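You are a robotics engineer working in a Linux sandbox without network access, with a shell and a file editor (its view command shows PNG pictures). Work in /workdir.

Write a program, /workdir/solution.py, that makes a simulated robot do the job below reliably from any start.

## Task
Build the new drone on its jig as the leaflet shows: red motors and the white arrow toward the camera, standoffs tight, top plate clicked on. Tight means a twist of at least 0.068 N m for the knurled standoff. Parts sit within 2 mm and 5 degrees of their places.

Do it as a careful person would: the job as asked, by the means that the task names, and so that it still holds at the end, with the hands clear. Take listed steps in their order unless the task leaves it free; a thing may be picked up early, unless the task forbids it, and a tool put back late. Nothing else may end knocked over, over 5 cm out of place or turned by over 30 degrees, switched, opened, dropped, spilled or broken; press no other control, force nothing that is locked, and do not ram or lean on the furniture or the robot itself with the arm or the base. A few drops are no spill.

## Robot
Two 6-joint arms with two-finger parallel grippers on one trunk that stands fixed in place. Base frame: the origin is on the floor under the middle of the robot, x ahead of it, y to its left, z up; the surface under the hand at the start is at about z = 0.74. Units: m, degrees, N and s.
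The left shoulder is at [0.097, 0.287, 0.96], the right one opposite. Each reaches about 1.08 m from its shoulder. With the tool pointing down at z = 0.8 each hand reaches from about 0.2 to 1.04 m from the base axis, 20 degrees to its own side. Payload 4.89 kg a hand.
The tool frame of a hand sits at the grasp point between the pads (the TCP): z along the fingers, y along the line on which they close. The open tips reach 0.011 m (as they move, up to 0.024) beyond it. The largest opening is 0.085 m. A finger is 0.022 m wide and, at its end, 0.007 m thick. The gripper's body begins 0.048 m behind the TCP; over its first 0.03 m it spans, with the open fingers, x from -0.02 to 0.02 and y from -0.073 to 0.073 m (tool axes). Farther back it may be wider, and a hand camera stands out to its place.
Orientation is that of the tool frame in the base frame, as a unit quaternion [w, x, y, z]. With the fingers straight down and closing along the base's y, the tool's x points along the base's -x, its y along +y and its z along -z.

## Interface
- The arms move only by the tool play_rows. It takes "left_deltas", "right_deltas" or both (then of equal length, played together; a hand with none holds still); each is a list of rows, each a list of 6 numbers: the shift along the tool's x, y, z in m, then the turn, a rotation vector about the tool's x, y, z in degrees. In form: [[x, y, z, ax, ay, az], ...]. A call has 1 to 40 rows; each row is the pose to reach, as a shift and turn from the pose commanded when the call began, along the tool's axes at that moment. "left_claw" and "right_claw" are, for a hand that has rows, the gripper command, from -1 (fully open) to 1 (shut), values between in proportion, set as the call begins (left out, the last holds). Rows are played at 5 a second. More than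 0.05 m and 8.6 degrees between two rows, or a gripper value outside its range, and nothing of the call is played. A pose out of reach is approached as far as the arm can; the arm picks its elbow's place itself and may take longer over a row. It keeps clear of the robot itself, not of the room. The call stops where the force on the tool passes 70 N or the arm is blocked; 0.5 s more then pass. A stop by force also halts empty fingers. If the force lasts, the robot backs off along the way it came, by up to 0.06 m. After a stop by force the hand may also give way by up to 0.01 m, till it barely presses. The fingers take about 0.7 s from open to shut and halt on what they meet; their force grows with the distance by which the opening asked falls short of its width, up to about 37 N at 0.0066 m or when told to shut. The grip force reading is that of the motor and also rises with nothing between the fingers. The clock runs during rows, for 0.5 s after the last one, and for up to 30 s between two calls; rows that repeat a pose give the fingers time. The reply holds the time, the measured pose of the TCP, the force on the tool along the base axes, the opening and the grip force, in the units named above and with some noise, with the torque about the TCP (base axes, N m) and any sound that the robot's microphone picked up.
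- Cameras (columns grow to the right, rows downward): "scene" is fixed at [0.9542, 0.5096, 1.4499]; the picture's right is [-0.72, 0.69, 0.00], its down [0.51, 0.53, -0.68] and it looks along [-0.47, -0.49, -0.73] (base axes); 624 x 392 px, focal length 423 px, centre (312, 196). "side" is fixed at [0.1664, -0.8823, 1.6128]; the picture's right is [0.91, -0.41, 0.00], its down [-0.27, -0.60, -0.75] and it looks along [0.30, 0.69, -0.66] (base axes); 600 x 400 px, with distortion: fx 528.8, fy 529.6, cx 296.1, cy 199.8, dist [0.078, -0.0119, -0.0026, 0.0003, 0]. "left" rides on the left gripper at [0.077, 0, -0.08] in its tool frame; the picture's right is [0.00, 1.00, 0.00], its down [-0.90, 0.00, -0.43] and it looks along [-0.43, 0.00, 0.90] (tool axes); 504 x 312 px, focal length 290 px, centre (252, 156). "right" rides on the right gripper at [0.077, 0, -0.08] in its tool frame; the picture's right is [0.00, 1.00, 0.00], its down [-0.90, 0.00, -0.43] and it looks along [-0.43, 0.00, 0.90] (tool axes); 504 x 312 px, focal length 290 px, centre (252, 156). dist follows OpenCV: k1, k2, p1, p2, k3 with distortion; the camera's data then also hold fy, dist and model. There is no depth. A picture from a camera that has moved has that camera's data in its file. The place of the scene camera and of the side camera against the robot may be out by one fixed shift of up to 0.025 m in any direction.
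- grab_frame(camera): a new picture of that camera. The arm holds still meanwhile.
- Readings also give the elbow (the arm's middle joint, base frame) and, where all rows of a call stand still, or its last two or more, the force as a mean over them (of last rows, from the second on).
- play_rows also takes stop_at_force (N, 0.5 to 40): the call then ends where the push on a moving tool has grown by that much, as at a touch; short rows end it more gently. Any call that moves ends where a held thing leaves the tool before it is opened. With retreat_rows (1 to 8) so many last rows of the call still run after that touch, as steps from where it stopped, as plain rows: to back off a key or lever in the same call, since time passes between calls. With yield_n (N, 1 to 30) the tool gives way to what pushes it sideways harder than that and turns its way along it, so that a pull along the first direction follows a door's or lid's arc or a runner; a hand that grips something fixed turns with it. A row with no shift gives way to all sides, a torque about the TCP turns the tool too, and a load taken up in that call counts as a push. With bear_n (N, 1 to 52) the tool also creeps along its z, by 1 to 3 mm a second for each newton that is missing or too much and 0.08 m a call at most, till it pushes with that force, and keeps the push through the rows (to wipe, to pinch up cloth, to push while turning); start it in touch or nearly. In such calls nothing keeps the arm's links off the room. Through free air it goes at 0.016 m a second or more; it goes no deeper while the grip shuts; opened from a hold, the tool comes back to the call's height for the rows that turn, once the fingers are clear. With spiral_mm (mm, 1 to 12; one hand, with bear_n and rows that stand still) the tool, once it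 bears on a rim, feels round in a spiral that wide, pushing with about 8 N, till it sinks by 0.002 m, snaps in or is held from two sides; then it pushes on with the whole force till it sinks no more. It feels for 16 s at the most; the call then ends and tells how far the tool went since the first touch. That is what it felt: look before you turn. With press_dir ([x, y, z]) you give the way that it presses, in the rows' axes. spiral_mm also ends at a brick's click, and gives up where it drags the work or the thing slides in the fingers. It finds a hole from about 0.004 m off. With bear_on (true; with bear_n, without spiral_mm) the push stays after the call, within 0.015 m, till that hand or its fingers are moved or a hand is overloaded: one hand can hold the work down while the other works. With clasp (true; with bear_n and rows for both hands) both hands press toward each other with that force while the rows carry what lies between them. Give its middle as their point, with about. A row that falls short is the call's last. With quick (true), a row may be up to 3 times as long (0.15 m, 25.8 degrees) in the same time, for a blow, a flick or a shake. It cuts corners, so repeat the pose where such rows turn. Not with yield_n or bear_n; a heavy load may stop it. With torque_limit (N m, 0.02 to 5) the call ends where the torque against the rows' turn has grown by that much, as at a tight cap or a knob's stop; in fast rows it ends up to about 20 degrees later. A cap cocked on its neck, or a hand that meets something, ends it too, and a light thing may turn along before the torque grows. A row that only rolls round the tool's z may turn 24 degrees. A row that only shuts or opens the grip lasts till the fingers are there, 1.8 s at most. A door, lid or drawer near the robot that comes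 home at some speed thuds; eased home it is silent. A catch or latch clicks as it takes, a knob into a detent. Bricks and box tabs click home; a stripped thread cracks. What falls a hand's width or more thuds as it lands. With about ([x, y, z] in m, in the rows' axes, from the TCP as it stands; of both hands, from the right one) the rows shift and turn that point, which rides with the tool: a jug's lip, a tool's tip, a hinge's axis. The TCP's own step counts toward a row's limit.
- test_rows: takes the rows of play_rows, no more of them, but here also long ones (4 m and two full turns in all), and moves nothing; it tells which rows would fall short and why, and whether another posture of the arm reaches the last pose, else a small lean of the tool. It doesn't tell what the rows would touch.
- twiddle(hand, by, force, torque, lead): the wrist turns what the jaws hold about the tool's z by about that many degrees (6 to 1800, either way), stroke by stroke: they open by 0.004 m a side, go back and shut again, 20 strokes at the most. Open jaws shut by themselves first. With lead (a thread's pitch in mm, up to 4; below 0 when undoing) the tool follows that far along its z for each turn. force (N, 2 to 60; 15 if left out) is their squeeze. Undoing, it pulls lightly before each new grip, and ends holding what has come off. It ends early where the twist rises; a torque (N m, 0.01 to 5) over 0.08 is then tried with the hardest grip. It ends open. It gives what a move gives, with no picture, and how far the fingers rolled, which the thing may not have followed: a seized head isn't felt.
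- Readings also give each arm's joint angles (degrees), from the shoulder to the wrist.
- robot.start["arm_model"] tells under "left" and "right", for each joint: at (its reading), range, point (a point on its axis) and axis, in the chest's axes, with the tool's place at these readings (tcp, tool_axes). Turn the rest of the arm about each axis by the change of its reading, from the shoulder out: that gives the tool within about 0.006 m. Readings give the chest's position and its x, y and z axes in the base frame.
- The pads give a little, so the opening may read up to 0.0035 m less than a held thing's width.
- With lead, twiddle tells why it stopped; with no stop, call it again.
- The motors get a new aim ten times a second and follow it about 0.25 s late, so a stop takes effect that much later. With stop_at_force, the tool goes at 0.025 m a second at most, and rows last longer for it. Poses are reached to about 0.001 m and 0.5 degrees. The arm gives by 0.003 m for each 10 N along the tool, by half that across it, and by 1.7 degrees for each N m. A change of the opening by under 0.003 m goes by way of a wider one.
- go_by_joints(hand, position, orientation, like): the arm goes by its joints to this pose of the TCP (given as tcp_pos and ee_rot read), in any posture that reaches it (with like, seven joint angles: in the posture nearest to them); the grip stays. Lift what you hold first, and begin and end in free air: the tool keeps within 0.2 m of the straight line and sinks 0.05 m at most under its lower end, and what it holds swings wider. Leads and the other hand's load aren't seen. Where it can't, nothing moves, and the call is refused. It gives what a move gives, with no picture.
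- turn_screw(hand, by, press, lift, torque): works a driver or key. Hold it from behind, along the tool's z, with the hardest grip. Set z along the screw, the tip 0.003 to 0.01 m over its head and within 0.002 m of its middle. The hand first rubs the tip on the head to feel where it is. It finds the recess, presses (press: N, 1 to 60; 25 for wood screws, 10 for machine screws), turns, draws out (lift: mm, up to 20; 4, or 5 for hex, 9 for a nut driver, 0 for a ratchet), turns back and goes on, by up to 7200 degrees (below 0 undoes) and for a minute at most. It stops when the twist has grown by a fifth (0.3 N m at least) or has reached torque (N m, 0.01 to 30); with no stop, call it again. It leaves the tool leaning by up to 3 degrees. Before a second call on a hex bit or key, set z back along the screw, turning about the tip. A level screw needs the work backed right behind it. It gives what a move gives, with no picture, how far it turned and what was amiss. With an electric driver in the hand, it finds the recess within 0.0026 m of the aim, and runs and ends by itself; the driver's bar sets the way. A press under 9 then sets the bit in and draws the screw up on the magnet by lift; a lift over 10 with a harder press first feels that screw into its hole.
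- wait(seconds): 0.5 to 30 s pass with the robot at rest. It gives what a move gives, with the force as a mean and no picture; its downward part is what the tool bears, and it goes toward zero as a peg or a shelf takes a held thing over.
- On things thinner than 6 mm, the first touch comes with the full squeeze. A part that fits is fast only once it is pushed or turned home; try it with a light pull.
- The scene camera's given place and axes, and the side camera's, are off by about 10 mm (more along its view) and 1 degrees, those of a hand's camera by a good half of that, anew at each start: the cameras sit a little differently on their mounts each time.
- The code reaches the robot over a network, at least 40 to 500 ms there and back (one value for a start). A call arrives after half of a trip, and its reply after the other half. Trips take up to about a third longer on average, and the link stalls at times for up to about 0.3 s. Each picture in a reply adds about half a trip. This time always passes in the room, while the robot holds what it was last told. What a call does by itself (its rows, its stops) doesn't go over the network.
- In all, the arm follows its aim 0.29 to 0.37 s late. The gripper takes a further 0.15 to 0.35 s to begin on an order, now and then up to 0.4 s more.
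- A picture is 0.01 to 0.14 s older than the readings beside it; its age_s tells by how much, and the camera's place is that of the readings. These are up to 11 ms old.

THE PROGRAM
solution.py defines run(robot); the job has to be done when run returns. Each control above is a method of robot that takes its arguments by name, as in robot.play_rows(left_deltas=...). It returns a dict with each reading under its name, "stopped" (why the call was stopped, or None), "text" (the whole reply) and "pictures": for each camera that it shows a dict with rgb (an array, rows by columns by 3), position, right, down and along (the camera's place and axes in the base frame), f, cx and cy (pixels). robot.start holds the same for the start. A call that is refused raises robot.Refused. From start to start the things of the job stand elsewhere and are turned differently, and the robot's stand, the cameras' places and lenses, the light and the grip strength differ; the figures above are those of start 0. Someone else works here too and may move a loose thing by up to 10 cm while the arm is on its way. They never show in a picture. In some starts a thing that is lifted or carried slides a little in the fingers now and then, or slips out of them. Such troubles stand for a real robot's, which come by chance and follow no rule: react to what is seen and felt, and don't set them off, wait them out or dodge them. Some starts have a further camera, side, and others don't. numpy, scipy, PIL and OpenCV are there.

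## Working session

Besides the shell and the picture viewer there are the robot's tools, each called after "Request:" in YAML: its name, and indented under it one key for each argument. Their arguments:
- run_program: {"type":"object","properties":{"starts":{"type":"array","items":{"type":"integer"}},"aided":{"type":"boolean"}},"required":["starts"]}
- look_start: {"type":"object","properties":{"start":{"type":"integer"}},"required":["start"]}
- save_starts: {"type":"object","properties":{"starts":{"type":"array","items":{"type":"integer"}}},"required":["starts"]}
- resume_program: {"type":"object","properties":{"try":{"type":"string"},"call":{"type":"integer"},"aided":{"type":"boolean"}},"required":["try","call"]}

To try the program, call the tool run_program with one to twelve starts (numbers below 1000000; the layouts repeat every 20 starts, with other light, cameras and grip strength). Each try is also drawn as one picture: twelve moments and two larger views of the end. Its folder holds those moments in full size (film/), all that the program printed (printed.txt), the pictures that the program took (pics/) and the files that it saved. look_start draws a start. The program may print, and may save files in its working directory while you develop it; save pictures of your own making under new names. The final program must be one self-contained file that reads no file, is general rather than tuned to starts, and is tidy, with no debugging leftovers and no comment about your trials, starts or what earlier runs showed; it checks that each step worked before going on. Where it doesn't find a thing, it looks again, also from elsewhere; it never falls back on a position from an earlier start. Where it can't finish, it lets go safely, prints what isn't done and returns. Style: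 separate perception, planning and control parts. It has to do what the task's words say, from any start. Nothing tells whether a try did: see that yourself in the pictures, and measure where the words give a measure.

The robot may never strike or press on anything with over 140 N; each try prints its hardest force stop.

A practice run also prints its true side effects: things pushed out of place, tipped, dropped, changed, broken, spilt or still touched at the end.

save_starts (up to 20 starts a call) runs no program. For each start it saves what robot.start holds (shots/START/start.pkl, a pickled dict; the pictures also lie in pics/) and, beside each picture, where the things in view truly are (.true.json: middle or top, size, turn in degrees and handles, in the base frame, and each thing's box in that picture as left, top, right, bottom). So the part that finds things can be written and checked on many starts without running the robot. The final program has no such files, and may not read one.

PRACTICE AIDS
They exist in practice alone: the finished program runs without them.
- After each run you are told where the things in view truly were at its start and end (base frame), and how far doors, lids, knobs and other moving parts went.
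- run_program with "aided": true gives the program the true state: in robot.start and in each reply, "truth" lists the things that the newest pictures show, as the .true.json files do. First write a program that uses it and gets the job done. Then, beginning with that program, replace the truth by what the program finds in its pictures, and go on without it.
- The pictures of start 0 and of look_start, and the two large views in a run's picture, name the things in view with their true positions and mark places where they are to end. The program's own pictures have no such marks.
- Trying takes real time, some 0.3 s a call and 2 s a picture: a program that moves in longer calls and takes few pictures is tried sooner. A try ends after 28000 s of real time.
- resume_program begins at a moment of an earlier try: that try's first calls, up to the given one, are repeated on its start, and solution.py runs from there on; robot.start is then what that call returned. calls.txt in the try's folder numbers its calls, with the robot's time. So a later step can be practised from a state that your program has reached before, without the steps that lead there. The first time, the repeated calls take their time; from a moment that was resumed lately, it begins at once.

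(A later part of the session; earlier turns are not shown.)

```bash
cd /workdir; cat src/c_plan.py
```

```text
def hand_things(tool, opening):
    return [Thing(finger_shape(round(opening)), tool), Thing(WRIST, tool)]


def clears(tool, opening, table):
    fingers, wrist = hand_things(tool, opening)
    return lowest([fingers]) > table + 0.3 and lowest([wrist]) > table + 10


# The fingers open by SPREAD more than a part's width. A part let go at less of a tilt than TOPPLING settles upright.
SPREAD, TOPPLING = 9.0, 85.0


class Grip:
    """A way to hold a shape: where the finger tips are on it, the tool's yaw, pitch and spin, and the width there.

    The fingers come down at the first of the openings, and let go at the second.
    """

    def __init__(self, tips, yaw, width, pitch=0.0, cost=0.0, release=SPREAD, spin=0.0):
        self.pose = frame(tips, yaw, pitch) @ DOWN @ frame((0, 0, -tip_reach(width)), spin)
        self.width, self.cost, self.openings = width, cost, (width + SPREAD, width + release)

    def changed(self, change, cost):
        """The same grip with the finger tips moved and turned in the tool's frame."""
        grip, tips = copy.copy(self), frame(UP * tip_reach(self.width))
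        grip.pose, grip.cost = self.pose @ tips @ change @ inverse(tips), self.cost + cost
        return grip


def variants(grips, slide):
    """The grips, and for cramped places the same with the fingers slid aside or leaning."""
    return grips + [grip.changed(change, cost) for grip in grips for side in (-1, 1)
                    for change, cost in ((frame((side * slide, 0, 0)), 2), (frame(-UP * 3.5, pitch=side * 20), 3))]


def slanted_grip(yaw, slant):
    """Takes a lying standoff with the corner of the pads, so that the hand can also stand it up."""
    corner = np.array([3.7, 0, 4 + 22 * np.sin(np.radians(slant))])
    return Grip(corner - apply(frame(pitch=-slant), (11, 0, 0)), yaw, 9.9, slant if yaw else -slant)


# The grips with which a part is built in. They leave its holes in sight of the camera.
HALVES, QUARTERS, DIAGONALS = (0, 180), (0, 90, 180, 270), (45, 135, 225, 315)
ARM_GRIPS = [Grip((MOTOR - 5, 0, 8), 0, 27.6), Grip((MOTOR - 5, 0, 12), 0, 27.6, cost=0.5)]
GRIPS = {BOTTOM: [Grip((-56.5, 0, 9.5), 180, 21.8)],
         RED_ARM: ARM_GRIPS,
         BLUE_ARM: ARM_GRIPS,
         CLAMP_PLATE: [Grip((0, 0, 7.5), yaw, 31.1, release=4) for yaw in DIAGONALS],
         STANDOFF: [Grip((0, 0, 14.5), yaw, 9.9) for yaw in range(0, 360, 20)],
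         CONTROLLER: [Grip((0, 0, 2.5), yaw, 28) for yaw in QUARTERS],
         TOP: [Grip((0, 0, 11), yaw, 24) for yaw in HALVES]}


class Way:
    """A way to set a shape down elsewhere: grips, and the pose over the table in which they let it go."""

    def __init__(self, shape, grips, pitch=0.0, roll=0.0, yaw=0.0):
        tipped = frame(pitch=pitch, roll=roll) @ frame(yaw=yaw)
        self.shape, self.rest = shape, raised(tipped, -lowest([Thing(shape, tipped)]))
        self.grips = [grip for grip in grips if clears(self.rest @ grip.pose, grip.openings[1], 0)]


def tipping(shape, yaws, tips, width, pitch, lean, spin=0.0):
    """Ways to take a plate by its rim and let it go on its far edge, leaning so much; from there it settles by itself."""
    return [Way(shape, [Grip(apply(frame(yaw=yaw), tips), yaw, width, pitch, spin=spin)], -lean, yaw=-yaw) for yaw in yaws]


def overturned(shape, yaws, holds):
    """The way to shift a plate as it lies upside down."""
    return Way(shape, variants([Grip((x, 0, z), yaw, width, 180) for x, z, width in holds for yaw in yaws], 12), roll=180)


ARMS, SIDES = (RED_ARM, BLUE_ARM), (-1, 1)

# Ways to shift a part that stands upright.
SHIFTING = [Way(BOTTOM, variants(GRIPS[BOTTOM] + [Grip((-56.5, 0, 9.5), 0, 21.8, cost=1)], 8)
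                + [Grip((0, 0, 8), yaw, 63.6, cost=2) for yaw in DIAGONALS] + [Grip((58.2, 0.6, 8), yaw, 15.2, cost=3) for yaw in HALVES]),
            Way(CLAMP_PLATE, variants(GRIPS[CLAMP_PLATE], 6)),
            Way(STANDOFF, variants(GRIPS[STANDOFF], 7)),
            Way(CONTROLLER, variants(GRIPS[CONTROLLER], 12)),
            Way(TOP, variants(GRIPS[TOP] + [Grip((0, 0, 11), yaw, 30, cost=1) for yaw in (90, 270)], 10))]
SHIFTING += [Way(arm, variants([Grip((MOTOR, 0, 11), yaw, 27.6) for yaw in range(0, 360, 30)], 6)
                 + [Grip((x, 0, 0.8), yaw, 13, cost=cost) for x, cost in ((83, 6), (55, 8)) for yaw in HALVES]) for arm in ARMS]

# Ways to stand up a part that lies on its side or its back. The controller gets from its back to its edge first.
RAISING = ([Way(STANDOFF, [slanted_grip(0, 40), slanted_grip(180, 57)], pitch=7)]
           + [Way(arm, [Grip((MOTOR, side * y, 18), side * yaw, 27.6, pitch, cost)
                        for y, yaw, pitch, cost in ((-3, 90, 58, 0), (-3, -90, -58, 0), (-5, 90, 76, 1))], roll=28 * side)
              for arm in ARMS for side in SIDES]
           + tipping(BOTTOM, [0], (57, 0, 1.3), 36.2, 128, 52, 180) + tipping(BOTTOM, [180], (57, 0, 1.3), 26.2, 128, 52, 180)
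           + tipping(CLAMP_PLATE, QUARTERS, (12, 0, 1.3), 56, 128, 80, 180) + tipping(TOP, HALVES, (12, 0, 8.1), 55.8, 128, 74, 180)
           + tipping(CONTROLLER, QUARTERS, (0, 0, 6), 28, 62, 28) + tipping(CONTROLLER, QUARTERS, (-4, 0, 1), 28, 131, 96, 180))

# Ways to shift a part as it lies, to a place where it can be stood up.
LYING = [Way(STANDOFF, [Grip((2.7, 0, z), 0, 9.9, -90, abs(z - 12) / 8, spin=spin) for z in (12, 6, 18, 0, 24) for spin in HALVES]
             + [Grip((2.7, y, 11.8), 0, 23.6, -90, 2 + abs(y) / 8, spin=spin) for y in (0, 7, -7) for spin in (90, -90)], pitch=90),
         overturned(BOTTOM, HALVES, [(0, 6, 56.2), (54, 6, 36.2), (-54, 6, 26.2)]), overturned(TOP, HALVES, [(0, 12, 55.8)]),
         overturned(CLAMP_PLATE, QUARTERS, [(0, 6, 56)]), overturned(CONTROLLER, QUARTERS, [(0, 6, 28)])]
LYING += [way for width, spin in ((28, 0), (28, 180), (10.9, 90), (10.9, -90))
          for way in tipping(CONTROLLER, QUARTERS, (0, 0, 5.5), width, 90, 90, spin)]
LYING += [Way(arm, variants([Grip((x, side * -7, z), side * 90, width, 90, cost, spin=spin) for spin in (90, -90)
                             for x, z, width, cost in ((MOTOR, 19.4, 38.9, 1), (77, 3.1, 6.3, 2), (50, 2.2, 4.4, 4))], 7)
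              + [Grip((MOTOR, side * y, z), side * 90, 27.6, pitch, cost, spin=spin) for spin in HALVES
                 for y, z, pitch, cost in ((-5, 18, 90, 0), (-2, 22, 112, 2), (3.5, 25.5, 135, 3))], pitch=-4, roll=90 * side)
          for arm in ARMS for side in SIDES]


class Step:
    """A step of the leaflet.

    The part goes to a place given in the frame of the plate that carries it, turned by any multiple
    of period. key is the point of it that has to be aimed, and entry the height from which
    that point can meet something. Under the push it has to come to rest between low and high over the place.
    """

    def __init__(self, shape, base, place, period, entry, push, key=(0, 0, 0), low=-3.0, high=1.5):
        self.shape, self.base, self.place, self.period = shape, base, place, period
        self.entry, self.push, self.key, self.low, self.high = entry, push, np.array(key, float), low, high

    def goals(self, scene):
        base = next((thing.pose for thing in scene.built if thing.shape is self.base), scene.jig)
        quarters = round(wrap(yaw_of(scene.jig) - yaw_of(base)) / 90)
        origin = level(base, scene.table) @ frame(yaw=90 * quarters)
        return [origin @ self.place @ frame(yaw=yaw) for yaw in range(0, 360, self.period)]

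    def error(self, scene, pose):
        """How far a part at this pose is from its place: sideways and upward at its key point, and by what angle."""
        goal = min(self.goals(scene), key=lambda goal: gap(goal, pose)[1])
        miss = apply(pose, self.key) - apply(goal, self.key)
        return np.hypot(*miss[:2]), miss[2], tilt_of(pose) if self.shape is STANDOFF else gap(goal, pose)[1]


STEPS = ([Step(BOTTOM, JIG, frame((0, 0, 24)), 360, 8, 4, high=2.5)]
         + [Step(shape, BOTTOM, frame((0, 0, 27), yaw), 360, 15, 3, key=(STUD_HOLE, 0, 0), high=2.5)
            for shape, yaw in ((RED_ARM, 135), (RED_ARM, -135), (BLUE_ARM, 45), (BLUE_ARM, -45))]
         + [Step(CLAMP_PLATE, BOTTOM, frame((0, 0, 31)), 90, 11, 5)]
         + [Step(STANDOFF, BOTTOM, frame((sx * STUD, sy * STUD, 33.5)), 20, 10, 5, low=1.4, high=4.2) for sx, sy in CORNERS]
         + [Step(CONTROLLER, CLAMP_PLATE, frame((0, 0, 35.5)), 360, 12, 5), Step(TOP, BOTTOM, frame((0, 0, 51.5)), 180, 8, 6)])


def room(tool, opening, things, table):
    """How near the hand comes to the things on its way down to this pose. The wrist needs more than the fingers."""
    if not clears(tool, opening, table):
        return -1.0
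    return min(min(clearance([fingers], things), clearance([wrist], things) - 8)
               for back in (0, 20, 45) for fingers, wrist in [hand_things(tool @ frame((0, 0, -back)), opening)])


def reaches(arm, tool, scene, margin=8):
    """Whether the arm gets to the pose with its joints clear of the table and the things."""
    joints = arm.solve(tool, margin)
    if joints is None:
        return False
    points = arm.forward(joints)[1][2:5]
    return points[:, 2].min() > scene.table + 110 and all(thing.distance(points).min() > 90 for thing in scene.fixed)


Move = collections.namedtuple("Move", "hand thing grip goal")


def best_move(scene, hands, things, grips, goals, ignore=()):
    """The best way to take one of the things to one of the goals (or just to grip it, with a goal of None), or None."""
    known = {}

    def once(function, pose, *key):
        key = (np.round(pose, 1).tobytes(), *key)
        if key not in known:
            known[key] = function()
        return known[key]

    def tools(move):
        return [pose @ move.grip.pose for pose in (move.thing.pose, move.goal) if pose is not None]

    def effort(move):
        yaws = [yaw_of(DOWN)] + [yaw_of(tool) for tool in tools(move)]
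        across = abs(move.thing.middle[1] - move.hand.arm.points[0, 1])
        return move.grip.cost + np.abs(wrap(np.diff(yaws))) @ (1 / 120, 1 / 200)[:len(yaws) - 1] + across / 300 + move.thing.trouble[move.grip]

    def space(move):
        others = scene.things(move.thing, *ignore)
        for tool in tools(move):
            if tilt_of(tool) < 90 or not once(lambda: all(reaches(move.hand.arm, raised(tool, z), scene) for z in (0, 50)), tool, move.hand):
                return -1.0
        return min(once(lambda: room(tool, opening, others, scene.table), tool, move.thing)
                   for tool, opening in zip(tools(move), move.grip.openings))

    best, best_space = None, 1.0
    moves = [move for move in map(Move._make, itertools.product(hands, things, grips, goals)) if move.thing.trouble[move.grip] < 3]
    for move in sorted(moves, key=effort):
        if space(move) > best_space + 0.5:
            best, best_space = move, space(move)
            if best_space > 6:
                break
    return best


def free_places(scene, thing, rest):
    """Poses on the mat in which a thing, resting like this, has plenty of space round it; the handiest first."""
    origin, cell = apply(scene.jig, (-400, -500, 0))[:2], 4.0

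    def cells(points):
        return np.clip((points[..., :2] - origin) / cell, 0, 249).astype(int)

    vacant = np.ones((250, 250), np.uint8)
    for other in scene.things(thing):
        vacant[tuple(cells(apply(other.pose, other.shape.skin)).T)] = 0
    field = cv2.distanceTransform(cv2.erode(vacant, np.ones((3, 3))), cv2.DIST_L2, 5) * cell
    spots = apply(scene.jig, [(x, y, 0) for x in range(-200, 101, 15) for y in range(-270, 271, 15)])
    found = []
    for yaw in range(0, 360, 30):
        pose = frame(yaw=yaw) @ rest
        pose = shifted(pose, -apply(pose, thing.shape.middle) * (1, 1, 0))
        outline = apply(pose, thing.shape.skin[::5])
        space = field[tuple(cells(spots[:, None] + outline).T)].min(0)
        inside = (np.abs(apply(inverse(scene.jig), spots[:, None] + outline)[..., :2] + (45, 0)) < (185, 295)).all((1, 2))
        way = np.linalg.norm(spots - thing.middle, axis=1) / 25 + abs(wrap(yaw - yaw_of(thing.pose))) / 60
        cost = np.where(inside & (space > 10), way - np.minimum(space, 36), np.inf)
        for _ in range(4):
            if np.isfinite(cost.min()):
                found.append((cost.min(), shifted(pose, spots[cost.argmin()])))
                cost[np.linalg.norm(spots - spots[cost.argmin()], axis=1) < 50] = np.inf
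    return [pose for _, pose in sorted(found, key=lambda entry: entry[0])]


def ways_to_shift(thing, may_raise):
    ways = (SHIFTING + RAISING) * may_raise + LYING if lies(thing) else SHIFTING
    return [way for way in ways if way.shape is thing.shape]


def plan_shift(scene, hands, thing, goals, may_raise):
    """A move that puts the thing on a free place from which it can go on to one of the goals, or None.

    A thing that lies is stood up if it may and can be; else it is laid where that is easy.
    """
    for way in ways_to_shift(thing, may_raise):
        first = best_move(scene, hands, [thing], way.grips, [None])
        for place in free_places(scene, thing, way.rest) if first else ():
            move = best_move(scene, [first.hand], [thing], [first.grip], [place])
            if tilt_of(place) > TOPPLING:
                grips = [grip for then in RAISING if then.shape is thing.shape and tilt_of(then.rest) < tilt_of(place) - 10
                         for grip in then.grips]
                onward = [(pose, grips, [None]) for pose in [place] + [other_way_round(place)] * (thing.shape is STANDOFF)]
            else:
                onward = [(level(place, scene.table), GRIPS[thing.shape], goals)]
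            if move and all(best_move(scene, hands, [Thing(thing.shape, pose)], *more, [thing]) for pose, *more in onward):
                return move
    return None


def in_the_way(scene, hands, things, goals):
    """The loose things that keep the hands from taking one of the things to a goal."""
    move = best_move(scene, hands, things, GRIPS[things[0].shape], goals, scene.loose)
    tools = [pose @ move.grip.pose for pose in (move.thing.pose, move.goal)] if move else []
    return [other for other in scene.loose
            if any(other is not move.thing and room(tool, move.grip.width + SPREAD, [other], scene.table) < 3 for tool in tools)]


def other_way_round(pose):
    """A standoff's pose with its ends changed."""
    return pose @ frame((0, 0, 2 * STANDOFF.middle[2]), roll=180)


def plan_route(arm, start, goal, opening, load, scene):
    """Waypoints from start to goal, as low as is safe, or None. load is what the hand holds, if anything."""
    def at(pose, z):
        return raised(pose, max(0.0, z - pose[2, 3]))

    def spare(pose):
        moving = hand_things(pose, opening) + ([Thing(load.shape, pose @ load.pose)] if load else [])
        return min(clearance(moving, things), lowest(moving) - scene.table - 36)

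    things, hub, base = scene.things(), apply(scene.jig, (-80, 0, 0)), min(start[2, 3], goal[2, 3])
    for by_hub, z in itertools.product((False, True), base + np.array([0, 15, 30, 50, 80, 120, 180])):
        turning = [at(shifted(pose, np.r_[hub[:2] - pose[:2, 3], 0]), z) for pose in (start, goal)] if by_hub else []
        waypoints = [at(start, z)] + turning + [at(goal, z)]
        if all(arm.solve(pose, -1) is not None for pose in waypoints):
            needed = min(12, spare(waypoints[0]) - 1, spare(waypoints[-1]) - 1)
            if needed > 6 and all(spare(pose) > needed for pose in arm.path(waypoints, 15)):
                return waypoints + [goal]
    return None
```

```bash
cd /workdir; cat src/e_job.py
```

```text
# ======================================================================================
# The job
# ======================================================================================
PARKS = {"left": frame((400, 520, 1050)) @ DOWN, "right": frame((400, -520, 1050)) @ DOWN}
# Views as (x, y, z) from the jig, distance, yaw and slant.
ROUND_THE_JIG = [((0, 0, 15), 240, yaw, slant) for yaw, slant in ((-70, 40), (0, 0), (0, 50), (80, 40), (160, 20))]
SWEEPS = {"right": [((x, -215, 0), 310, 0, 15) for x in (-200, -70, 60)] + [((170, -200, 0), 330, 0, 25), ((230, -130, 40), 380, 0, 50),
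          ((230, 0, 40), 380, 0, 50), ((150, 20, 0), 330, 0, 25), ((-70, 20, 0), 310, 0, 15), ((-200, 20, 0), 310, 0, 15)],
          "left": [((x, 260, 0), 310, 0, 15) for x in (-200, -70, 60)] + [((170, 260, 0), 330, 0, 25), ((230, 330, 40), 380, 0, 50),
          ((230, 200, 40), 380, 0, 50)]}
SLANTED_SWEEPS = {side: [((x, sign * y, 0), 300, -sign * 30, 20) for y in (130, 340) for x in (-220, -110, 0, 110)[::1 if y < 200 else -1]]
                  for side, sign in (("right", -1), ("left", 1))}

NUDGES = np.array([(0, 0), (0, 0), (0.8, 0), (-0.8, 0), (0, 0.8), (0, -0.8)])
STEP_SECONDS = 900


class Job:
    def __init__(self, robot):
        self.link = Link(robot)
        self.hands = {side: Hand(self.link, side) for side in ("right", "left")}
        self.scene = None

    def use(self, side):
        """The hand of this side, with the other one out of its way."""
        for hand in self.hands.values():
            if hand.side != side and gap(hand.pose, PARKS[hand.side])[0] > 20:
                hand.travel([hand.risen(1000 - hand.pose[2, 3]), PARKS[hand.side]])
        return self.hands[side]

    def locate_jig(self):
        hand = self.use("right")
        for x, y in ((600, -50), (620, 60), (600, -150), (520, 0), (700, -50), (500, -150)):
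            hand.travel([looking_at((x, y, TABLE), 440, 0, 15)], settle=2)
            jig = find_jig(hand.view())
            if jig is not None:
                return jig
        raise Trouble("the jig was not found")

    def survey(self):
        jig, views = self.locate_jig(), {}
        for side, mirror in (("right", 1), ("left", -1)):
            hand, views[side] = self.use(side), []
            for place, distance, yaw, slant in SWEEPS[side] + ROUND_THE_JIG:
                pose = looking_at(apply(jig, place), distance, yaw * mirror, slant)
                if hand.arm.solve(pose, 5) is not None:
                    hand.travel([pose], settle=2)
                    views[side].append(hand.view())
        everything = views["right"] + views["left"]
        jig = calibrate(jig, [view for view in everything if len(visible_edges(JIG, jig, view)[0]) > 200])
        for side, own in views.items():
            if agreement(JIG, jig, own)[0] < 0.6:
                raise Trouble(f"the {side} camera's pictures do not fit the jig")
            balance_colours(jig, own)
        self.scene = Scene(jig, everything)
        self.scene.add_found(CUES, everything)
        if any(self.scene.missing(step.shape) for step in STEPS):
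            for side, sights in SLANTED_SWEEPS.items():
                everything += self.look(side, sights)
            self.scene.add_found(CUES, everything)

    def route(self, hand, goal, opening):
        return plan_route(hand.arm, hand.pose, goal, max(opening or 0, hand.width), hand.load, self.scene)

    def go(self, hand, goal, opening=None):
        """Takes the hand, with what it holds, to a pose by a free way."""
        route = self.route(hand, goal, opening)
        if route is None:
            raise Trouble("there is no free way for the hand")
        hand.travel(route, opening, settle=1, step=25 if hand.load else 45)

    # ---------------------------------------------------------------------------- looking
    def view_from(self, hand, poses):
        """The view from the first of these poses that is safe to take, as a list of one or none."""
        scene = self.scene
        for pose in poses:
            if reaches(hand.arm, pose, scene, 3) and room(pose, 85, scene.things(), scene.table + 45) > 9:
                route = self.route(hand, pose, 85)
                if route:
                    hand.travel(route, 85, settle=1)
                    return [hand.view()]
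        return []

    def look(self, side, sights):
        """The views of these sights that the hand can safely take."""
        hand, views = self.use(side), []
        for place, distance, yaw, slant in sights:
            views += self.view_from(hand, (looking_at(apply(self.scene.jig, place), distance + more, yaw, slant) for more in (0, 60)))
        return views

    def close_views(self, hand, tool):
        views = []
        for x, y in ((-15, -50), (-15, 50), (0, 0)):
            views += self.view_from(hand, (tool @ frame((x, y * share, -back)) for back in (50, 75, 110, 150) for share in (1, 0.5)))
        if not views:
            raise Trouble("the hand cannot get a close look")
        return views

    def inspect(self, move):
        """Looks closely at a part that is about to be taken. Returns whether it is still there."""
        move.thing.trouble[move.grip] += 1
        views = self.close_views(self.use(move.hand.side), move.thing.pose @ move.grip.pose)
        move.thing.trouble[move.grip] -= 1
        return self.scene.measure(move.thing, views)

    def tell_ends(self, hand, standoff):
        """Finds the closed end of a lying standoff and makes that its top. Returns whether it could."""
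        unevenness = []
        for end, outward in ((0, -1), (2 * STANDOFF.middle[2], 1)):
            yaw = np.degrees(np.arctan2(*(-outward * standoff.pose[1::-1, 2])))
            poses = (looking_at(apply(standoff.pose, (0, 0, end)), distance, yaw + turn, slant)
                     for distance, slant in ((165, 45), (200, 38)) for turn in (0, 25, -25))
            unevenness.append(min((end_unevenness(standoff.pose, end, view, self.scene.things(standoff))
                                   for view in self.view_from(hand, poses)), default=np.inf))
        if min(unevenness) > 0.045 or max(unevenness) < 1.8 * min(unevenness):
            return False
        if unevenness[0] < unevenness[1]:
            standoff.pose = other_way_round(standoff.pose)
        return True

    def search(self, shape):
        """Looks for a missing part: round the place where it was last seen, then on the jig, then everywhere."""
        scene, near = self.scene, self.scene.last_seen.pop(shape, None)
        rounds = [("right", ROUND_THE_JIG), *SWEEPS.items(), *SLANTED_SWEEPS.items()]
        if near is not None:
            x, y, _ = apply(inverse(scene.jig), near)
            side = "left" if near[1] > 0 else "right"
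            rounds = [(side, [((x + dx, y + dy, 0), 280, 0, slant) for dx, dy, slant in ((-30, -60, 5), (-30, 60, 5), (40, 0, 30))]),
                      (side, [((x, y, 0), 240, yaw, 35) for yaw in (-90, 0, 90, 160)])] + rounds
        wanted, views = scene.missing(shape), []
        for side, sights in rounds:
            views += self.look(side, sights)
            scene.add_found(all_cues(shape), views, least=0.55)
            if scene.missing(shape) < wanted:
                return
        scene.add_found(all_cues(shape), views)

    # --------------------------------------------------------------------------- handling
    def take(self, move):
        """Closes the fingers on a part, and checks by their opening and by a picture that they have it."""
        scene, hand, thing, grip = self.scene, self.use(move.hand.side), move.thing, move.grip
        ground = support_height(thing.middle, scene.fixed, scene.table)
        if tilt_of(thing.pose) < 2 and abs(thing.pose[2, 3] - ground) < 2.2:
            thing.pose = level(thing.pose, ground)
        tool, opening = thing.pose @ grip.pose, grip.openings[0]
        thing.trouble[grip] += 1
        self.go(hand, tool @ frame((0, 0, -50)), opening)
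        hand.travel([tool @ frame((0, 0, -21))], step=10)
        hand.settle(tool @ frame((0, 0, -21)), within=0.8)
        if hand.feel(tool[:3, 3] - hand.pose[:3, 3], 4, 3) and gap(hand.pose, tool)[0] > 4:
            raise Trouble(f"the fingers met something on their way to the {thing.shape.name}")
        hand.settle(tool, within=0.6, tries=4)
        hand.hold(0)
        load = Load(thing.shape, thing.pose, hand.view(), grip.width)
        if abs(hand.width - grip.width) > 3.5 or load.score < 0.3:
            hand.hold(opening)
            raise Trouble(f"the fingers missed the {thing.shape.name}")
        scene.loose.remove(thing)
        hand.load = load

    def carry(self, hand, goal):
        """Lifts the held part and takes it to a pose well over the goal."""
        hand.travel([hand.risen(35)], step=10)
        self.go(hand, raised(goal, 45) @ inverse(hand.load.pose))

    def watch_load(self, hand):
        """Looks how the part sits in the fingers. Returns whether that could be made out.

        A standoff is hard to tell from its own shadow, so its slides are left to the sense of touch.
        """
        if not hand.holds:
            raise Trouble(f"the {hand.load.shape.name} has left the fingers")
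        return hand.load.shape is STANDOFF or hand.load.follow(hand.view())

    def let_go(self, hand, pose):
        """Counts the held part as loose again, at this pose."""
        thing, hand.load = Thing(hand.load.shape, pose), None
        self.scene.loose.append(thing)
        return thing

    def withdraw(self, hand, opening):
        hand.hold(opening)
        hand.travel([hand.risen(40)], step=10)

    def put_down(self, hand, place):
        self.carry(hand, place)
        self.watch_load(hand)
        hand.travel([raised(place, 14) @ inverse(hand.load.pose)], step=10)
        hand.settle(raised(place, 14) @ inverse(hand.load.pose), within=1.5)
        if not hand.feel(-UP * 22, 2.5, 1.5):
            raise Trouble(f"the {hand.load.shape.name} did not come to rest")
        thing = self.let_go(hand, place if tilt_of(place) > TOPPLING else level(place, self.scene.table))
        if 10 < tilt_of(place) < TOPPLING:
            self.scene.forget(thing)
        self.withdraw(hand, hand.width + SPREAD)

    def shift(self, thing, goals):
        """Sets a part down elsewhere, where it is out of the way and handy. Returns False if there is no way to."""
        scene, hands = self.scene, list(self.hands.values())
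        ends_known = thing.shape is not STANDOFF
        move = plan_shift(scene, hands, thing, goals, ends_known)
        if move is None:
            return False
        if self.inspect(move):
            move = plan_shift(scene, hands, thing, goals, ends_known or (lies(thing) and self.tell_ends(move.hand, thing)))
            if move:
                self.take(move)
                self.put_down(move.hand, move.goal)
        return True

    def seat(self, hand, step, goal):
        """Lowers the held part onto its place by feel; where it does not go in, lifts it and tries a little aside."""
        aim = apply(goal, step.key)

        def miss():
            return apply(hand.pose @ hand.load.pose, step.key) - aim

        for nudge in NUDGES:
            if not self.watch_load(hand):
                raise Trouble(f"the {step.shape.name} has slid in the fingers")
            hover = shifted(goal, (*nudge, step.entry + 2)) @ inverse(hand.load.pose)
            hand.travel([hover], step=10)
            hand.settle(hover, apply(hand.load.pose, step.key))
            touched, height = hand.feel(-UP * (step.entry + 8), 2), np.inf
            while touched and step.high < miss()[2] < height - 1.5:
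                height = miss()[2]
                hand.press(step.push, np.r_[nudge - miss()[:2], 0])
            if touched and miss()[2] > step.high and step.push > 4:
                hand.press(step.push, spiral_mm=2)
            if touched and hand.holds and step.low < miss()[2] < step.high and np.hypot(*miss()[:2]) < 2.2:
                return
            hand.travel([raised(hand.pose, step.entry + 6 - miss()[2])], step=6)
        raise Trouble(f"the {step.shape.name} does not go into its place")

    def check(self, hand, step, part):
        """Looks at a part that has been put in. Returns whether it sits in its place."""
        middle = (part.middle + self.scene.jig[:3, 3] * (1, 1, 0) + UP * part.middle[2]) / 2
        yaws = yaw_of(hand.pose) + np.array([0, 30, -30])
        tools = [frame(middle + UP * 15, yaw + 180) @ DOWN for yaw in yaws]
        views = self.close_views(hand, next((tool for tool in tools if reaches(hand.arm, tool, self.scene, 12)), tools[0]))
        self.scene.track_frame(views)
        if not self.scene.measure(part, views):
            return False
        aside, high, angle = step.error(self.scene, part.pose)
        return aside < 1.9 and abs(high) < 2.2 and angle < 3.5

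    def build_in(self, step, move):
        """Takes the part, puts it in its place, fastens it and checks it. Returns whether all is well."""
        hand, (aside, high, _) = move.hand, step.error(self.scene, move.thing.pose)
        self.take(move)
        if not (step.shape in (STANDOFF, TOP) and aside < 4 and high < step.high + 1):
            self.carry(hand, move.goal)
            self.seat(hand, step, move.goal)
        if step.shape is TOP:
            hand.press(15)
            if not any("snap" in sound for sound in self.link.sounds):
                raise Trouble("the top plate has not clicked")
        part = self.let_go(hand, move.goal)
        if step.shape is STANDOFF:
            upright = raised(move.goal, 2.3) @ move.grip.pose
            hand.hold(move.grip.openings[1])
            hand.travel([upright], step=3)
            hand.settle(upright)
            hand.tighten()
        self.withdraw(hand, move.grip.openings[1])
        if not self.check(hand, step, part):
            return False
        self.scene.loose.remove(part)
        self.scene.built.append(part)
        return True

    def recover(self):
        """Brings the hands up clear of the work, and empty."""
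        scene = self.scene
        for hand in self.hands.values():
            if hand.load and not hand.holds:
                scene.last_seen[hand.load.shape], hand.load = hand.pose[:3, 3], None
            if not hand.load and hand.reading("gripper_force") > 5:
                hand.hold(hand.width + SPREAD)
            rise = scene.table + 95 - lowest(hand_things(hand.pose, hand.width))
            if rise > 2:
                hand.travel([hand.risen(rise)], step=10)
            if hand.load:
                held = Thing(hand.load.shape, hand.pose @ hand.load.pose)
                way = max(ways_to_shift(held, True), key=lambda way: way.rest[2, :3] @ held.pose[2, :3])
                for place in free_places(scene, held, way.rest) + [hand.load.origin]:
                    tool = place @ inverse(hand.load.pose)
                    if reaches(hand.arm, tool, scene) and room(tool, hand.width + SPREAD, scene.things(), scene.table - 3) > 5:
                        self.put_down(hand, place)
                        break

    # -------------------------------------------------------------------------- the steps
    def advance(self, step):
        """Does the next thing that a step needs. Returns whether the step is done."""
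        scene, hands, goals = self.scene, list(self.hands.values()), step.goals(self.scene)
        parts = [thing for thing in scene.loose if thing.shape is step.shape]
        for shape in [shape for shape in scene.last_seen if scene.missing(shape) > 0] or [step.shape] * (not parts):
            self.search(shape)
            return False
        if any(self.shift(thing, [None]) for thing in scene.loose if thing not in parts and scene.over_the_jig(thing)):
            return False
        parts = [part for part in parts if scene.over_the_jig(part)] or parts
        standing = [part for part in parts if not lies(part)]
        move = best_move(scene, hands, standing, GRIPS[step.shape], goals)
        if move is None:
            for thing in (in_the_way(scene, hands, standing, goals) if standing else []) + parts:
                if self.shift(thing, goals if thing in parts else [None]):
                    return False
            for part in parts:
                scene.forget(part)
            raise Trouble(f"there is no way to grip the {step.shape.name}")
        if self.inspect(move):
            move = best_move(scene, [move.hand], [move.thing], [move.grip], step.goals(scene))
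            return bool(move) and self.build_in(step, move)
        return False

    def carry_out(self, step):
        """Works at a step till it is done. Returns False if it cannot be."""
        troubled, begun = False, self.link.time
        self.link.sounds.clear()
        for _ in range(20):
            if self.link.time > begun + STEP_SECONDS:
                break
            try:
                if troubled:
                    self.recover()
                    troubled = False
                if self.advance(step):
                    return True
            except Trouble as trouble:
                print(f"Trouble: {trouble}.")
                troubled = True
        return False

    def finish(self):
        """Puts down whatever is still held, and takes the hands away."""
        if self.scene:
            self.recover()
        for side in self.hands:
            self.use(side)


def attempt(action, tries=3):
    """Repeats an action till it goes through. Returns whether it did."""
    for _ in range(tries):
        try:
            action()
            return True
        except Trouble as trouble:
            print(f"Trouble: {trouble}.")
    return False


def run(robot):
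    job, steps = Job(robot), list(STEPS)
    if attempt(job.survey):
        while steps and job.carry_out(steps[0]):
            steps.pop(0)
    attempt(job.finish)
    print("Not built in: " + ", ".join(step.shape.name for step in steps) if steps else "The drone is built.")
```

```bash
cd /workdir; cat src/d_control.py; cat dev/x_flip.py
```

```text
# ======================================================================================
# Control
# ======================================================================================
TWIST, THREAD_PITCH = 0.075, 0.5


class Trouble(Exception):
    """A step did not go as planned."""


class Link:
    """The robot's calls, the newest readings, and the sounds heard."""

    def __init__(self, robot):
        self.robot, self.readings, self.sounds = robot, robot.start, []

    @property
    def time(self):
        return self.readings["time"]

    def call(self, name, **arguments):
        try:
            reply = getattr(self.robot, name)(**arguments)
        except self.robot.Refused as refusal:
            raise Trouble(f"{name} was refused: {refusal}")
        if "time" in reply:
            self.readings = reply
        self.sounds += [line for line in reply["text"].splitlines() if line.startswith("heard")]
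        return reply


class Hand:
    """One arm with its gripper and camera."""

    def __init__(self, link, side):
        self.link, self.side = link, side
        self.arm = Kinematics(link.readings["arm_model"][side], link.readings, self.pose)
        self.mount = Mount()
        self.load = None

    def reading(self, name):
        return np.array(self.link.readings[f"{self.side}_{name}"], float)

    @property
    def pose(self):
        pose = frame(self.reading("tcp_pos") * 1000)
        pose[:3, :3] = Rotation.from_quat(np.roll(self.reading("ee_rot"), -1)).as_matrix()
        return pose

    @property
    def width(self):
        return float(self.reading("width")) * 1000

    @property
    def holds(self):
        return self.load is not None and self.width > self.load.width * 0.6

    def play(self, poses, opening=None, **options):
        """Leads the tool through the poses. Returns the reply of the last call made."""
        if opening is not None:
            options[f"{self.side}_claw"] = claw_command(opening)
        start = self.pose
        while True:
            steps = [inverse(start) @ pose for pose in poses[:40]]
            turns = [turn_of(step) for step in steps]
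            count = next((k for k, turn in enumerate(turns) if np.linalg.norm(turn) > 165), len(steps))
            rows = [[*(step[:3, 3] / 1000), *turn] for step, turn in zip(steps[:count], turns)]
            reply = self.link.call("play_rows", **{f"{self.side}_deltas": np.round(rows, 6).tolist()}, **options)
            start, poses = poses[count - 1], poses[count:]
            if reply["stopped"] or not poses:
                return reply

    def travel(self, waypoints, opening=None, settle=0, step=45):
        """Goes through free air along straight lines, turning the way that the wrist's range allows."""
        poses = self.arm.path([self.pose] + list(waypoints), step)
        reply = self.play(poses + poses[-1:] * settle, opening)
        if reply["stopped"] or gap(self.pose, poses[-1])[0] > 14:
            raise Trouble(f"the {self.side} hand stopped on its way: {reply['stopped'] or 'out of reach'}")

    def risen(self, height):
        """The pose this much higher, or as high as the arm reaches."""
        poses = (raised(self.pose, max(height, 0) * share) for share in (1, 0.8, 0.6, 0.4, 0.2))
        return next((pose for pose in poses if self.arm.solve(pose, 2) is not None), self.pose)

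    def settle(self, goal, point=(0, 0, 0), within=0.5, tries=6):
        """Corrects the tool's pose by its readings till a point that rides with it is at its goal. Returns the miss."""
        for attempt in range(tries + 1):
            miss = apply(goal, point) - apply(self.pose, point)
            turn = turn_of(goal @ inverse(self.pose))
            if attempt == tries or (np.linalg.norm(miss * (1, 1, 0.6)) < within + 0.08 * attempt and np.linalg.norm(turn) < 0.7):
                return miss
            pose = turned_about(self.pose, apply(self.pose, point), turn * (np.linalg.norm(turn) > 0.55))
            self.play([shifted(pose, miss * (1.0 if np.linalg.norm(miss) > 1.5 else 0.65))])

    def feel(self, shift, force=3.0, step=1.0, **options):
        """Moves slowly by a shift (base axes) till it meets something. Returns whether it did."""
        count = max(1, int(np.ceil(np.linalg.norm(shift) / step)))
        poses = [shifted(self.pose, np.multiply(shift, k / count)) for k in range(1, count + 1)]
        return bool(self.play(poses, stop_at_force=force, **options)["stopped"])

    def hold(self, opening=None, rows=2, **options):
        return self.play([self.pose] * rows, opening, **options)

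    def press(self, force, shift=(0, 0, 0), **options):
        """Bears down with a force, while it moves sideways by a shift."""
        down = -UP @ self.pose[:3, :3]
        poses = [shifted(self.pose, np.multiply(shift, share)) for share in (0.5, 1, 1, 1)]
        self.play(poses, bear_n=force, press_dir=down.tolist(), **options)

    def roll(self, angle, twist):
        """Turns slowly about the tool's axis till the twist has grown by this much. Returns whether it did."""
        poses = [self.pose @ frame(yaw=turn) for turn in np.arange(1.5, angle, 1.5)]
        return "torque" in (self.play(poses, torque_limit=twist)["stopped"] or "")

    def tighten(self):
        """Runs down the standoff between the open fingers, till slow strokes with the hardest grip meet the twist and more."""
        for _ in range(4):
            reply = self.link.call("twiddle", hand=self.side, by=1800, force=15, torque=TWIST + 0.01, lead=THREAD_PITCH)
            if "on nothing" in (reply["stopped"] or ""):
                raise Trouble("the standoff has left the fingers")
            home, opening = self.pose, self.width
            back = next((turn for turn in (40, 80) if all(self.arm.solve(home @ frame(yaw=end - turn), 3) is not None for end in (0, 80))), 0)
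            self.travel([home @ frame(yaw=-back)])
            self.settle(home @ frame(yaw=-back), tries=2)
            self.hold(0)
            tight = self.roll(45, TWIST)
            if tight:
                self.roll(36, 1.6 * TWIST)
            self.hold(opening)
            self.travel([home])
            if tight:
                return
            self.settle(home, tries=2)
        raise Trouble("the standoff does not get tight")

    def view(self):
        picture = self.link.call("grab_frame", camera=self.side)["pictures"][self.side]
        return View(picture, self.pose, self.mount, self.width)


def claw_command(opening):
    return float(np.clip(1 - opening / 42.5, -1, 1))
# practice of the recovery of overturned parts: each plate is dropped with the hand pitched, then sought and stood up
_START=int(os.getcwd().split('_start')[-1]) if '_start' in os.getcwd() else 1; _RNG=np.random.default_rng(_START)
def _stand(job,shape):
    sc,troubled,t0=job.scene,False,job.link.time; step=next(s for s in STEPS if s.shape is shape)
    for k in range(12):
        if job.link.time>t0+500: break
        try:
            if troubled: job.recover(); troubled=False
            parts=[t for t in sc.loose if t.shape is shape]
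            if not parts: job.search(shape); continue
            t=parts[0]
            if lies(t):
                if not job.shift(t,step.goals(sc)): log('NOWAY',_rel(t.pose)); sc.forget(t)
                continue
            m=best_move(sc,list(job.hands.values()),[t],GRIPS[shape],[None])
            if m is None or job.inspect(m): log('OUTCOME',shape.name,'upright' if m else 'upright, no grip',k,'%.0fs'%(job.link.time-t0)); return
        except Trouble: troubled=True
    log('OUTCOME',shape.name,'FAILED')
def _drop(job,shape):
    sc=job.scene; hands=list(job.hands.values()); t=next((t for t in sc.loose if t.shape is shape),None)
    m=t and best_move(sc,hands,[t],GRIPS[shape],[None])
    if not m or not job.inspect(m): return False
    h=m.hand
    places=free_places(sc,t,np.eye(4))
    for place,z in [(p,z) for z in (85,110,135,160) for p in places]:
        for sign in _RNG.permutation([1,-1]):
            up=raised(place,45)@m.grip.pose
            tool=raised(place,z)@m.grip.pose@frame(**{'roll' if shape is BOTTOM else 'pitch':sign*float(_RNG.uniform(100,112))})
            if lowest([Thing(shape,tool@inverse(m.grip.pose))])>sc.table+20 and reaches(h.arm,tool,sc) and reaches(h.arm,up,sc) and lowest(hand_things(tool,60))>sc.table+12 and clearance(hand_things(tool,60),sc.things(t))>15:
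                high=shifted(up,UP*(tool[2,3]+40-up[2,3]))
                if not reaches(h.arm,high,sc) or not reaches(h.arm,raised(tool,40),sc): continue
                job.take(m); job.carry(h,place); h.travel([high,raised(tool,40),tool],step=25,settle=1)
                h.hold(h.width+30,rows=6); log('FORCED DROP',shape.name,_rel(h.pose@h.load.pose))
                sc.last_seen[shape]=place[:3,3]; h.load=None; h.travel([raised(tool,40),high],step=25)
                return True
    return False
def run(robot):
    global JOB
    begin(robot)
    try:
        JOB=job=Job(ROBOT); job.survey(); job.link.call('wait',seconds=0.5); checkpoint(job,'survey'); extra(job); job.finish(); log('END')
    except Exception: log(traceback.format_exc()); log('END crash')
def extra(job):
    for shape in FLIP:
        try:
            if _drop(job,shape): job.link.call('wait',seconds=0.5); checkpoint(job,'drop'); _stand(job,shape)
            else: log('OUTCOME',shape.name,'not dropped')
        except Trouble:
            log('OUTCOME',shape.name,'trouble in the drop')
        attempt(job.recover)
FLIP=[BOTTOM,CONTROLLER,CLAMP_PLATE,TOP]
```

```bash
cd /workdir; cat src/c_kin.py; for s in 133 136; do echo "=== $s"; grep -n -m1 'out of reach' runs/027_start$s/log.txt; n=$(grep -n -m1 'TROUBLE the left hand stopped' runs/027_start$s/log.txt | cut -d: -f1); sed -n "$((n-6)),$((n+12))p" runs/027_start$s/log.txt | cut -c1-330; done
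```

```text
# ======================================================================================
# Planning
# ======================================================================================
DOWN = frame(pitch=180)


class Kinematics:
    """An arm's joints, from the model that the robot gives."""

    def __init__(self, model, readings, tool):
        chest, axes = np.array(readings["chest position"]), np.array(readings["chest axes"])
        used = np.linalg.norm(model["axis"], axis=1) > 0.5
        self.rest, self.limits = np.array(model["at"])[used], np.array(model["range"])[used]
        # Farther from its middle, the wrist would stretch out and might flip into another posture.
        self.limits[-2] = np.sign(self.rest[-2]) * 90 + np.array([-75, 75])
        self.points = (np.array(model["point"])[used] @ axes + chest) * 1000
        self.axes = unit(np.array(model["axis"])[used] @ axes)
        self.tool = tool

    def hinge(self, joint, change):
        """How a change of one joint moves all that lies beyond it."""
        motion = np.eye(4)
        motion[:3, :3] = cv2.Rodrigues(self.axes[joint] * np.radians(change))[0]
        motion[:3, 3] = self.points[joint] - motion[:3, :3] @ self.points[joint]
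        return motion

    def forward(self, joints):
        """The tool's pose, and a point on each joint's axis."""
        chain, points = np.eye(4), []
        for joint, change in enumerate(joints - self.rest):
            points.append(apply(chain, self.points[joint]))
            chain = chain @ self.hinge(joint, change)
        return chain @ self.tool, np.array(points)

    def solve(self, pose, margin=0.0):
        """The joint angles that reach the pose in the arm's usual posture, or None."""
        (base, shoulder, elbow, _, wrist, flange), (up, side, _, nod, bend, roll) = self.points, self.axes
        crank = dot(flange - wrist, bend)
        centre, motion = wrist + bend * crank, pose @ inverse(self.tool)

        # The first joint swings the arm's plane, which passes the wrist's centre at a fixed offset.
        out, offset = (apply(motion, centre) - base) * (1, 1, 0), dot(centre - base, side)
        if out @ out <= offset ** 2:
            return None
        swing = angle_about(up, side, offset * out + np.sqrt(out @ out - offset ** 2) * np.cross(UP, out))
        motion = self.hinge(0, -swing) @ motion

        # In that plane, upper arm and forearm make a triangle with the line to the wrist.
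        aim = unit(np.cross(side, motion[:3, :3] @ roll)) * np.sign(dot(np.cross(side, roll), bend))
        sides = np.array([elbow - shoulder, wrist - elbow, apply(motion, centre) - aim * crank - shoulder])
        upper, fore, span = np.linalg.norm(np.cross(sides, side), axis=1)
        if not abs(upper - fore) < span < upper + fore:
            return None
        flex = np.degrees(np.arccos((span ** 2 - upper ** 2 - fore ** 2) / (2 * upper * fore))) - angle_about(side, *sides[:2])
        lift = angle_about(side, apply(self.hinge(2, flex), wrist) - shoulder, sides[2])

        # The wrist's three joints make the rest of the turn.
        changes = [swing, lift, flex, angle_about(nod, bend, aim) - (lift + flex) * dot(side, nod)]
        for joint in (1, 2, 3):
            motion = self.hinge(joint, -changes[joint]) @ motion
        changes.append(angle_about(bend, roll, motion[:3, :3] @ roll))
        changes.append(angle_about(roll, bend, (self.hinge(4, -changes[4]) @ motion)[:3, :3] @ bend))
        low, high = self.limits.T
        joints = (low + high) / 2 + wrap(self.rest + changes - (low + high) / 2)
        return joints if ((joints > low + margin) & (joints < high - margin)).all() else None

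    def path(self, waypoints, step):
        """Rows along straight lines between the waypoints, within the limits of one row."""
        poses = []
        for a, b in zip(waypoints, waypoints[1:]):
            if max(gap(a, b)) < 1e-3:
                continue
            start, end = self.solve(a, -3), self.solve(b, -3)
            if start is None or end is None:
                raise Trouble("a pose is out of the arm's reach")
            shares = np.linspace(0, 1, 13)
            turning = [a] + [self.forward(start + (end - start) * share)[0] for share in shares[1:-1]] + [b]
            turn = max(gap(p, q)[1] for p, q in zip(turning, turning[1:])) * 12
            count = int(max(1, np.ceil(gap(a, b)[0] / step), np.ceil(turn / 8.3)))
            for share in np.arange(1, count + 1) / count:
                pose = self.forward(start + (end - start) * share)[0] if share < 1 else b.copy()
                pose[:3, 3] = a[:3, 3] + (b - a)[:3, 3] * share
                poses.append(pose)
        return poses or list(waypoints[-1:])


def looking_at(point, distance, yaw, slant, mount=NOMINAL_MOUNT):
    """The tool pose whose camera sees the point from this distance, slant degrees off plumb."""
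    tool = frame(yaw=yaw) @ frame(pitch=25.5 - slant) @ DOWN
    camera = tool @ mount
    return shifted(tool, np.asarray(point) - distance * camera[:3, 2] - camera[:3, 3])
=== 133
88:TROUBLE the left hand stopped on its way: out of reach
  #67 grab_frame left
load bottom plate [56.14  0.11 33.99][  0.11   0.11 179.88] pin [-0.  -0.1  0.   0.   0.   0.2] 0.78 free [-0.1 -0.1  0.7  0.1  0.2  0.2]
  #68 126s l rows4  [852.  258.2 810.4] F [0.9, -0.7, -1.0] w22.2 g41   
  #69 132s l rows21  [622.9 120.4 825.8] F [0.0, 0.1, -1.1] w22.2 g41   
  #70 133s l rows5  [587.2 100.1 819.1] F [-0.4, -0.1, -0.8] w22.2 g40   
  #71 138s l rows26  [589.8  99.4 949.4] F [-0.3, 0.0, -1.3] w22.2 g41   
TROUBLE the left hand stopped on its way: out of reach
OUTCOME bottom plate trouble in the drop
RECOVER
  #72 140s l rows4  [589.8  99.6 951.5] F [-1.4, 1.6, -1.3] w22.2 g40   
TROUBLE the left hand stopped on its way: out of reach
RECOVER
  #73 141s l rows4  [589.8  99.6 951.4] F [-0.1, -0.1, -0.7] w22.2 g41   
TROUBLE the left hand stopped on its way: out of reach
RECOVER
  #74 142s l rows4  [589.8  99.6 951.4] F [0.1, -0.4, -0.4] w22.2 g41   
TROUBLE the left hand stopped on its way: out of reach
  #75 144s l rows23  [589.7  99.6 951.4] F [-0.1, -0.7, -1.4] w22.2 g41   
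  #76 145s l rows1  [589.8  99.6 951.4] F [-1.0, -0.2, -1.1] w22.2 g41   
=== 136
313:TROUBLE the left hand stopped on its way: out of reach
load clamp plate [ 0.12 -0.77 32.29][134.76  -0.2  179.86] pin [-0.3  0.9 -0.  -0.  -0.   0.1] 0.78 free [-0.1  0.8  0.1 -0.1 -0.5  0.1]
  #251 482s l rows4  [495.7  17.2 808.6] F [-0.6, 0.8, -1.4] w31.4 g42   
  #252 487s l rows17  [671.  305.6 816.3] F [0.3, 0.1, -0.2] w31.4 g43   
  #253 494s l rows29  [670.5 304.9 945.3] F [0.1, 0.4, -1.1] w31.4 g43   
  #254 498s l rows21  [670.3 304.6 946. ] F [0.0, 0.8, -0.6] w31.4 g43   
  #255 499s l rows4  [670.3 304.7 946.1] F [-0.6, 0.3, 0.4] w31.4 g43   
TROUBLE the left hand stopped on its way: out of reach
OUTCOME clamp plate trouble in the drop
RECOVER
  #256 500s l rows4  [670.3 304.7 947. ] F [0.2, -0.5, -1.2] w31.4 g43   
TROUBLE the left hand stopped on its way: out of reach
RECOVER
  #257 501s l rows4  [670.3 304.7 946.9] F [-0.7, 0.7, -0.8] w31.4 g43   
TROUBLE the left hand stopped on its way: out of reach
RECOVER
  #258 503s l rows4  [670.3 304.7 946.9] F [-0.5, -0.6, 0.1] w31.4 g43   
TROUBLE the left hand stopped on its way: out of reach
  #259 504s l rows22  [670.3 304.7 946.9] F [0.7, -1.3, -0.4] w31.4 g42   
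  #260 505s l rows2  [670.3 304.7 946.9] F [0.8, 0.2, 0.1] w31.4 g43   
```

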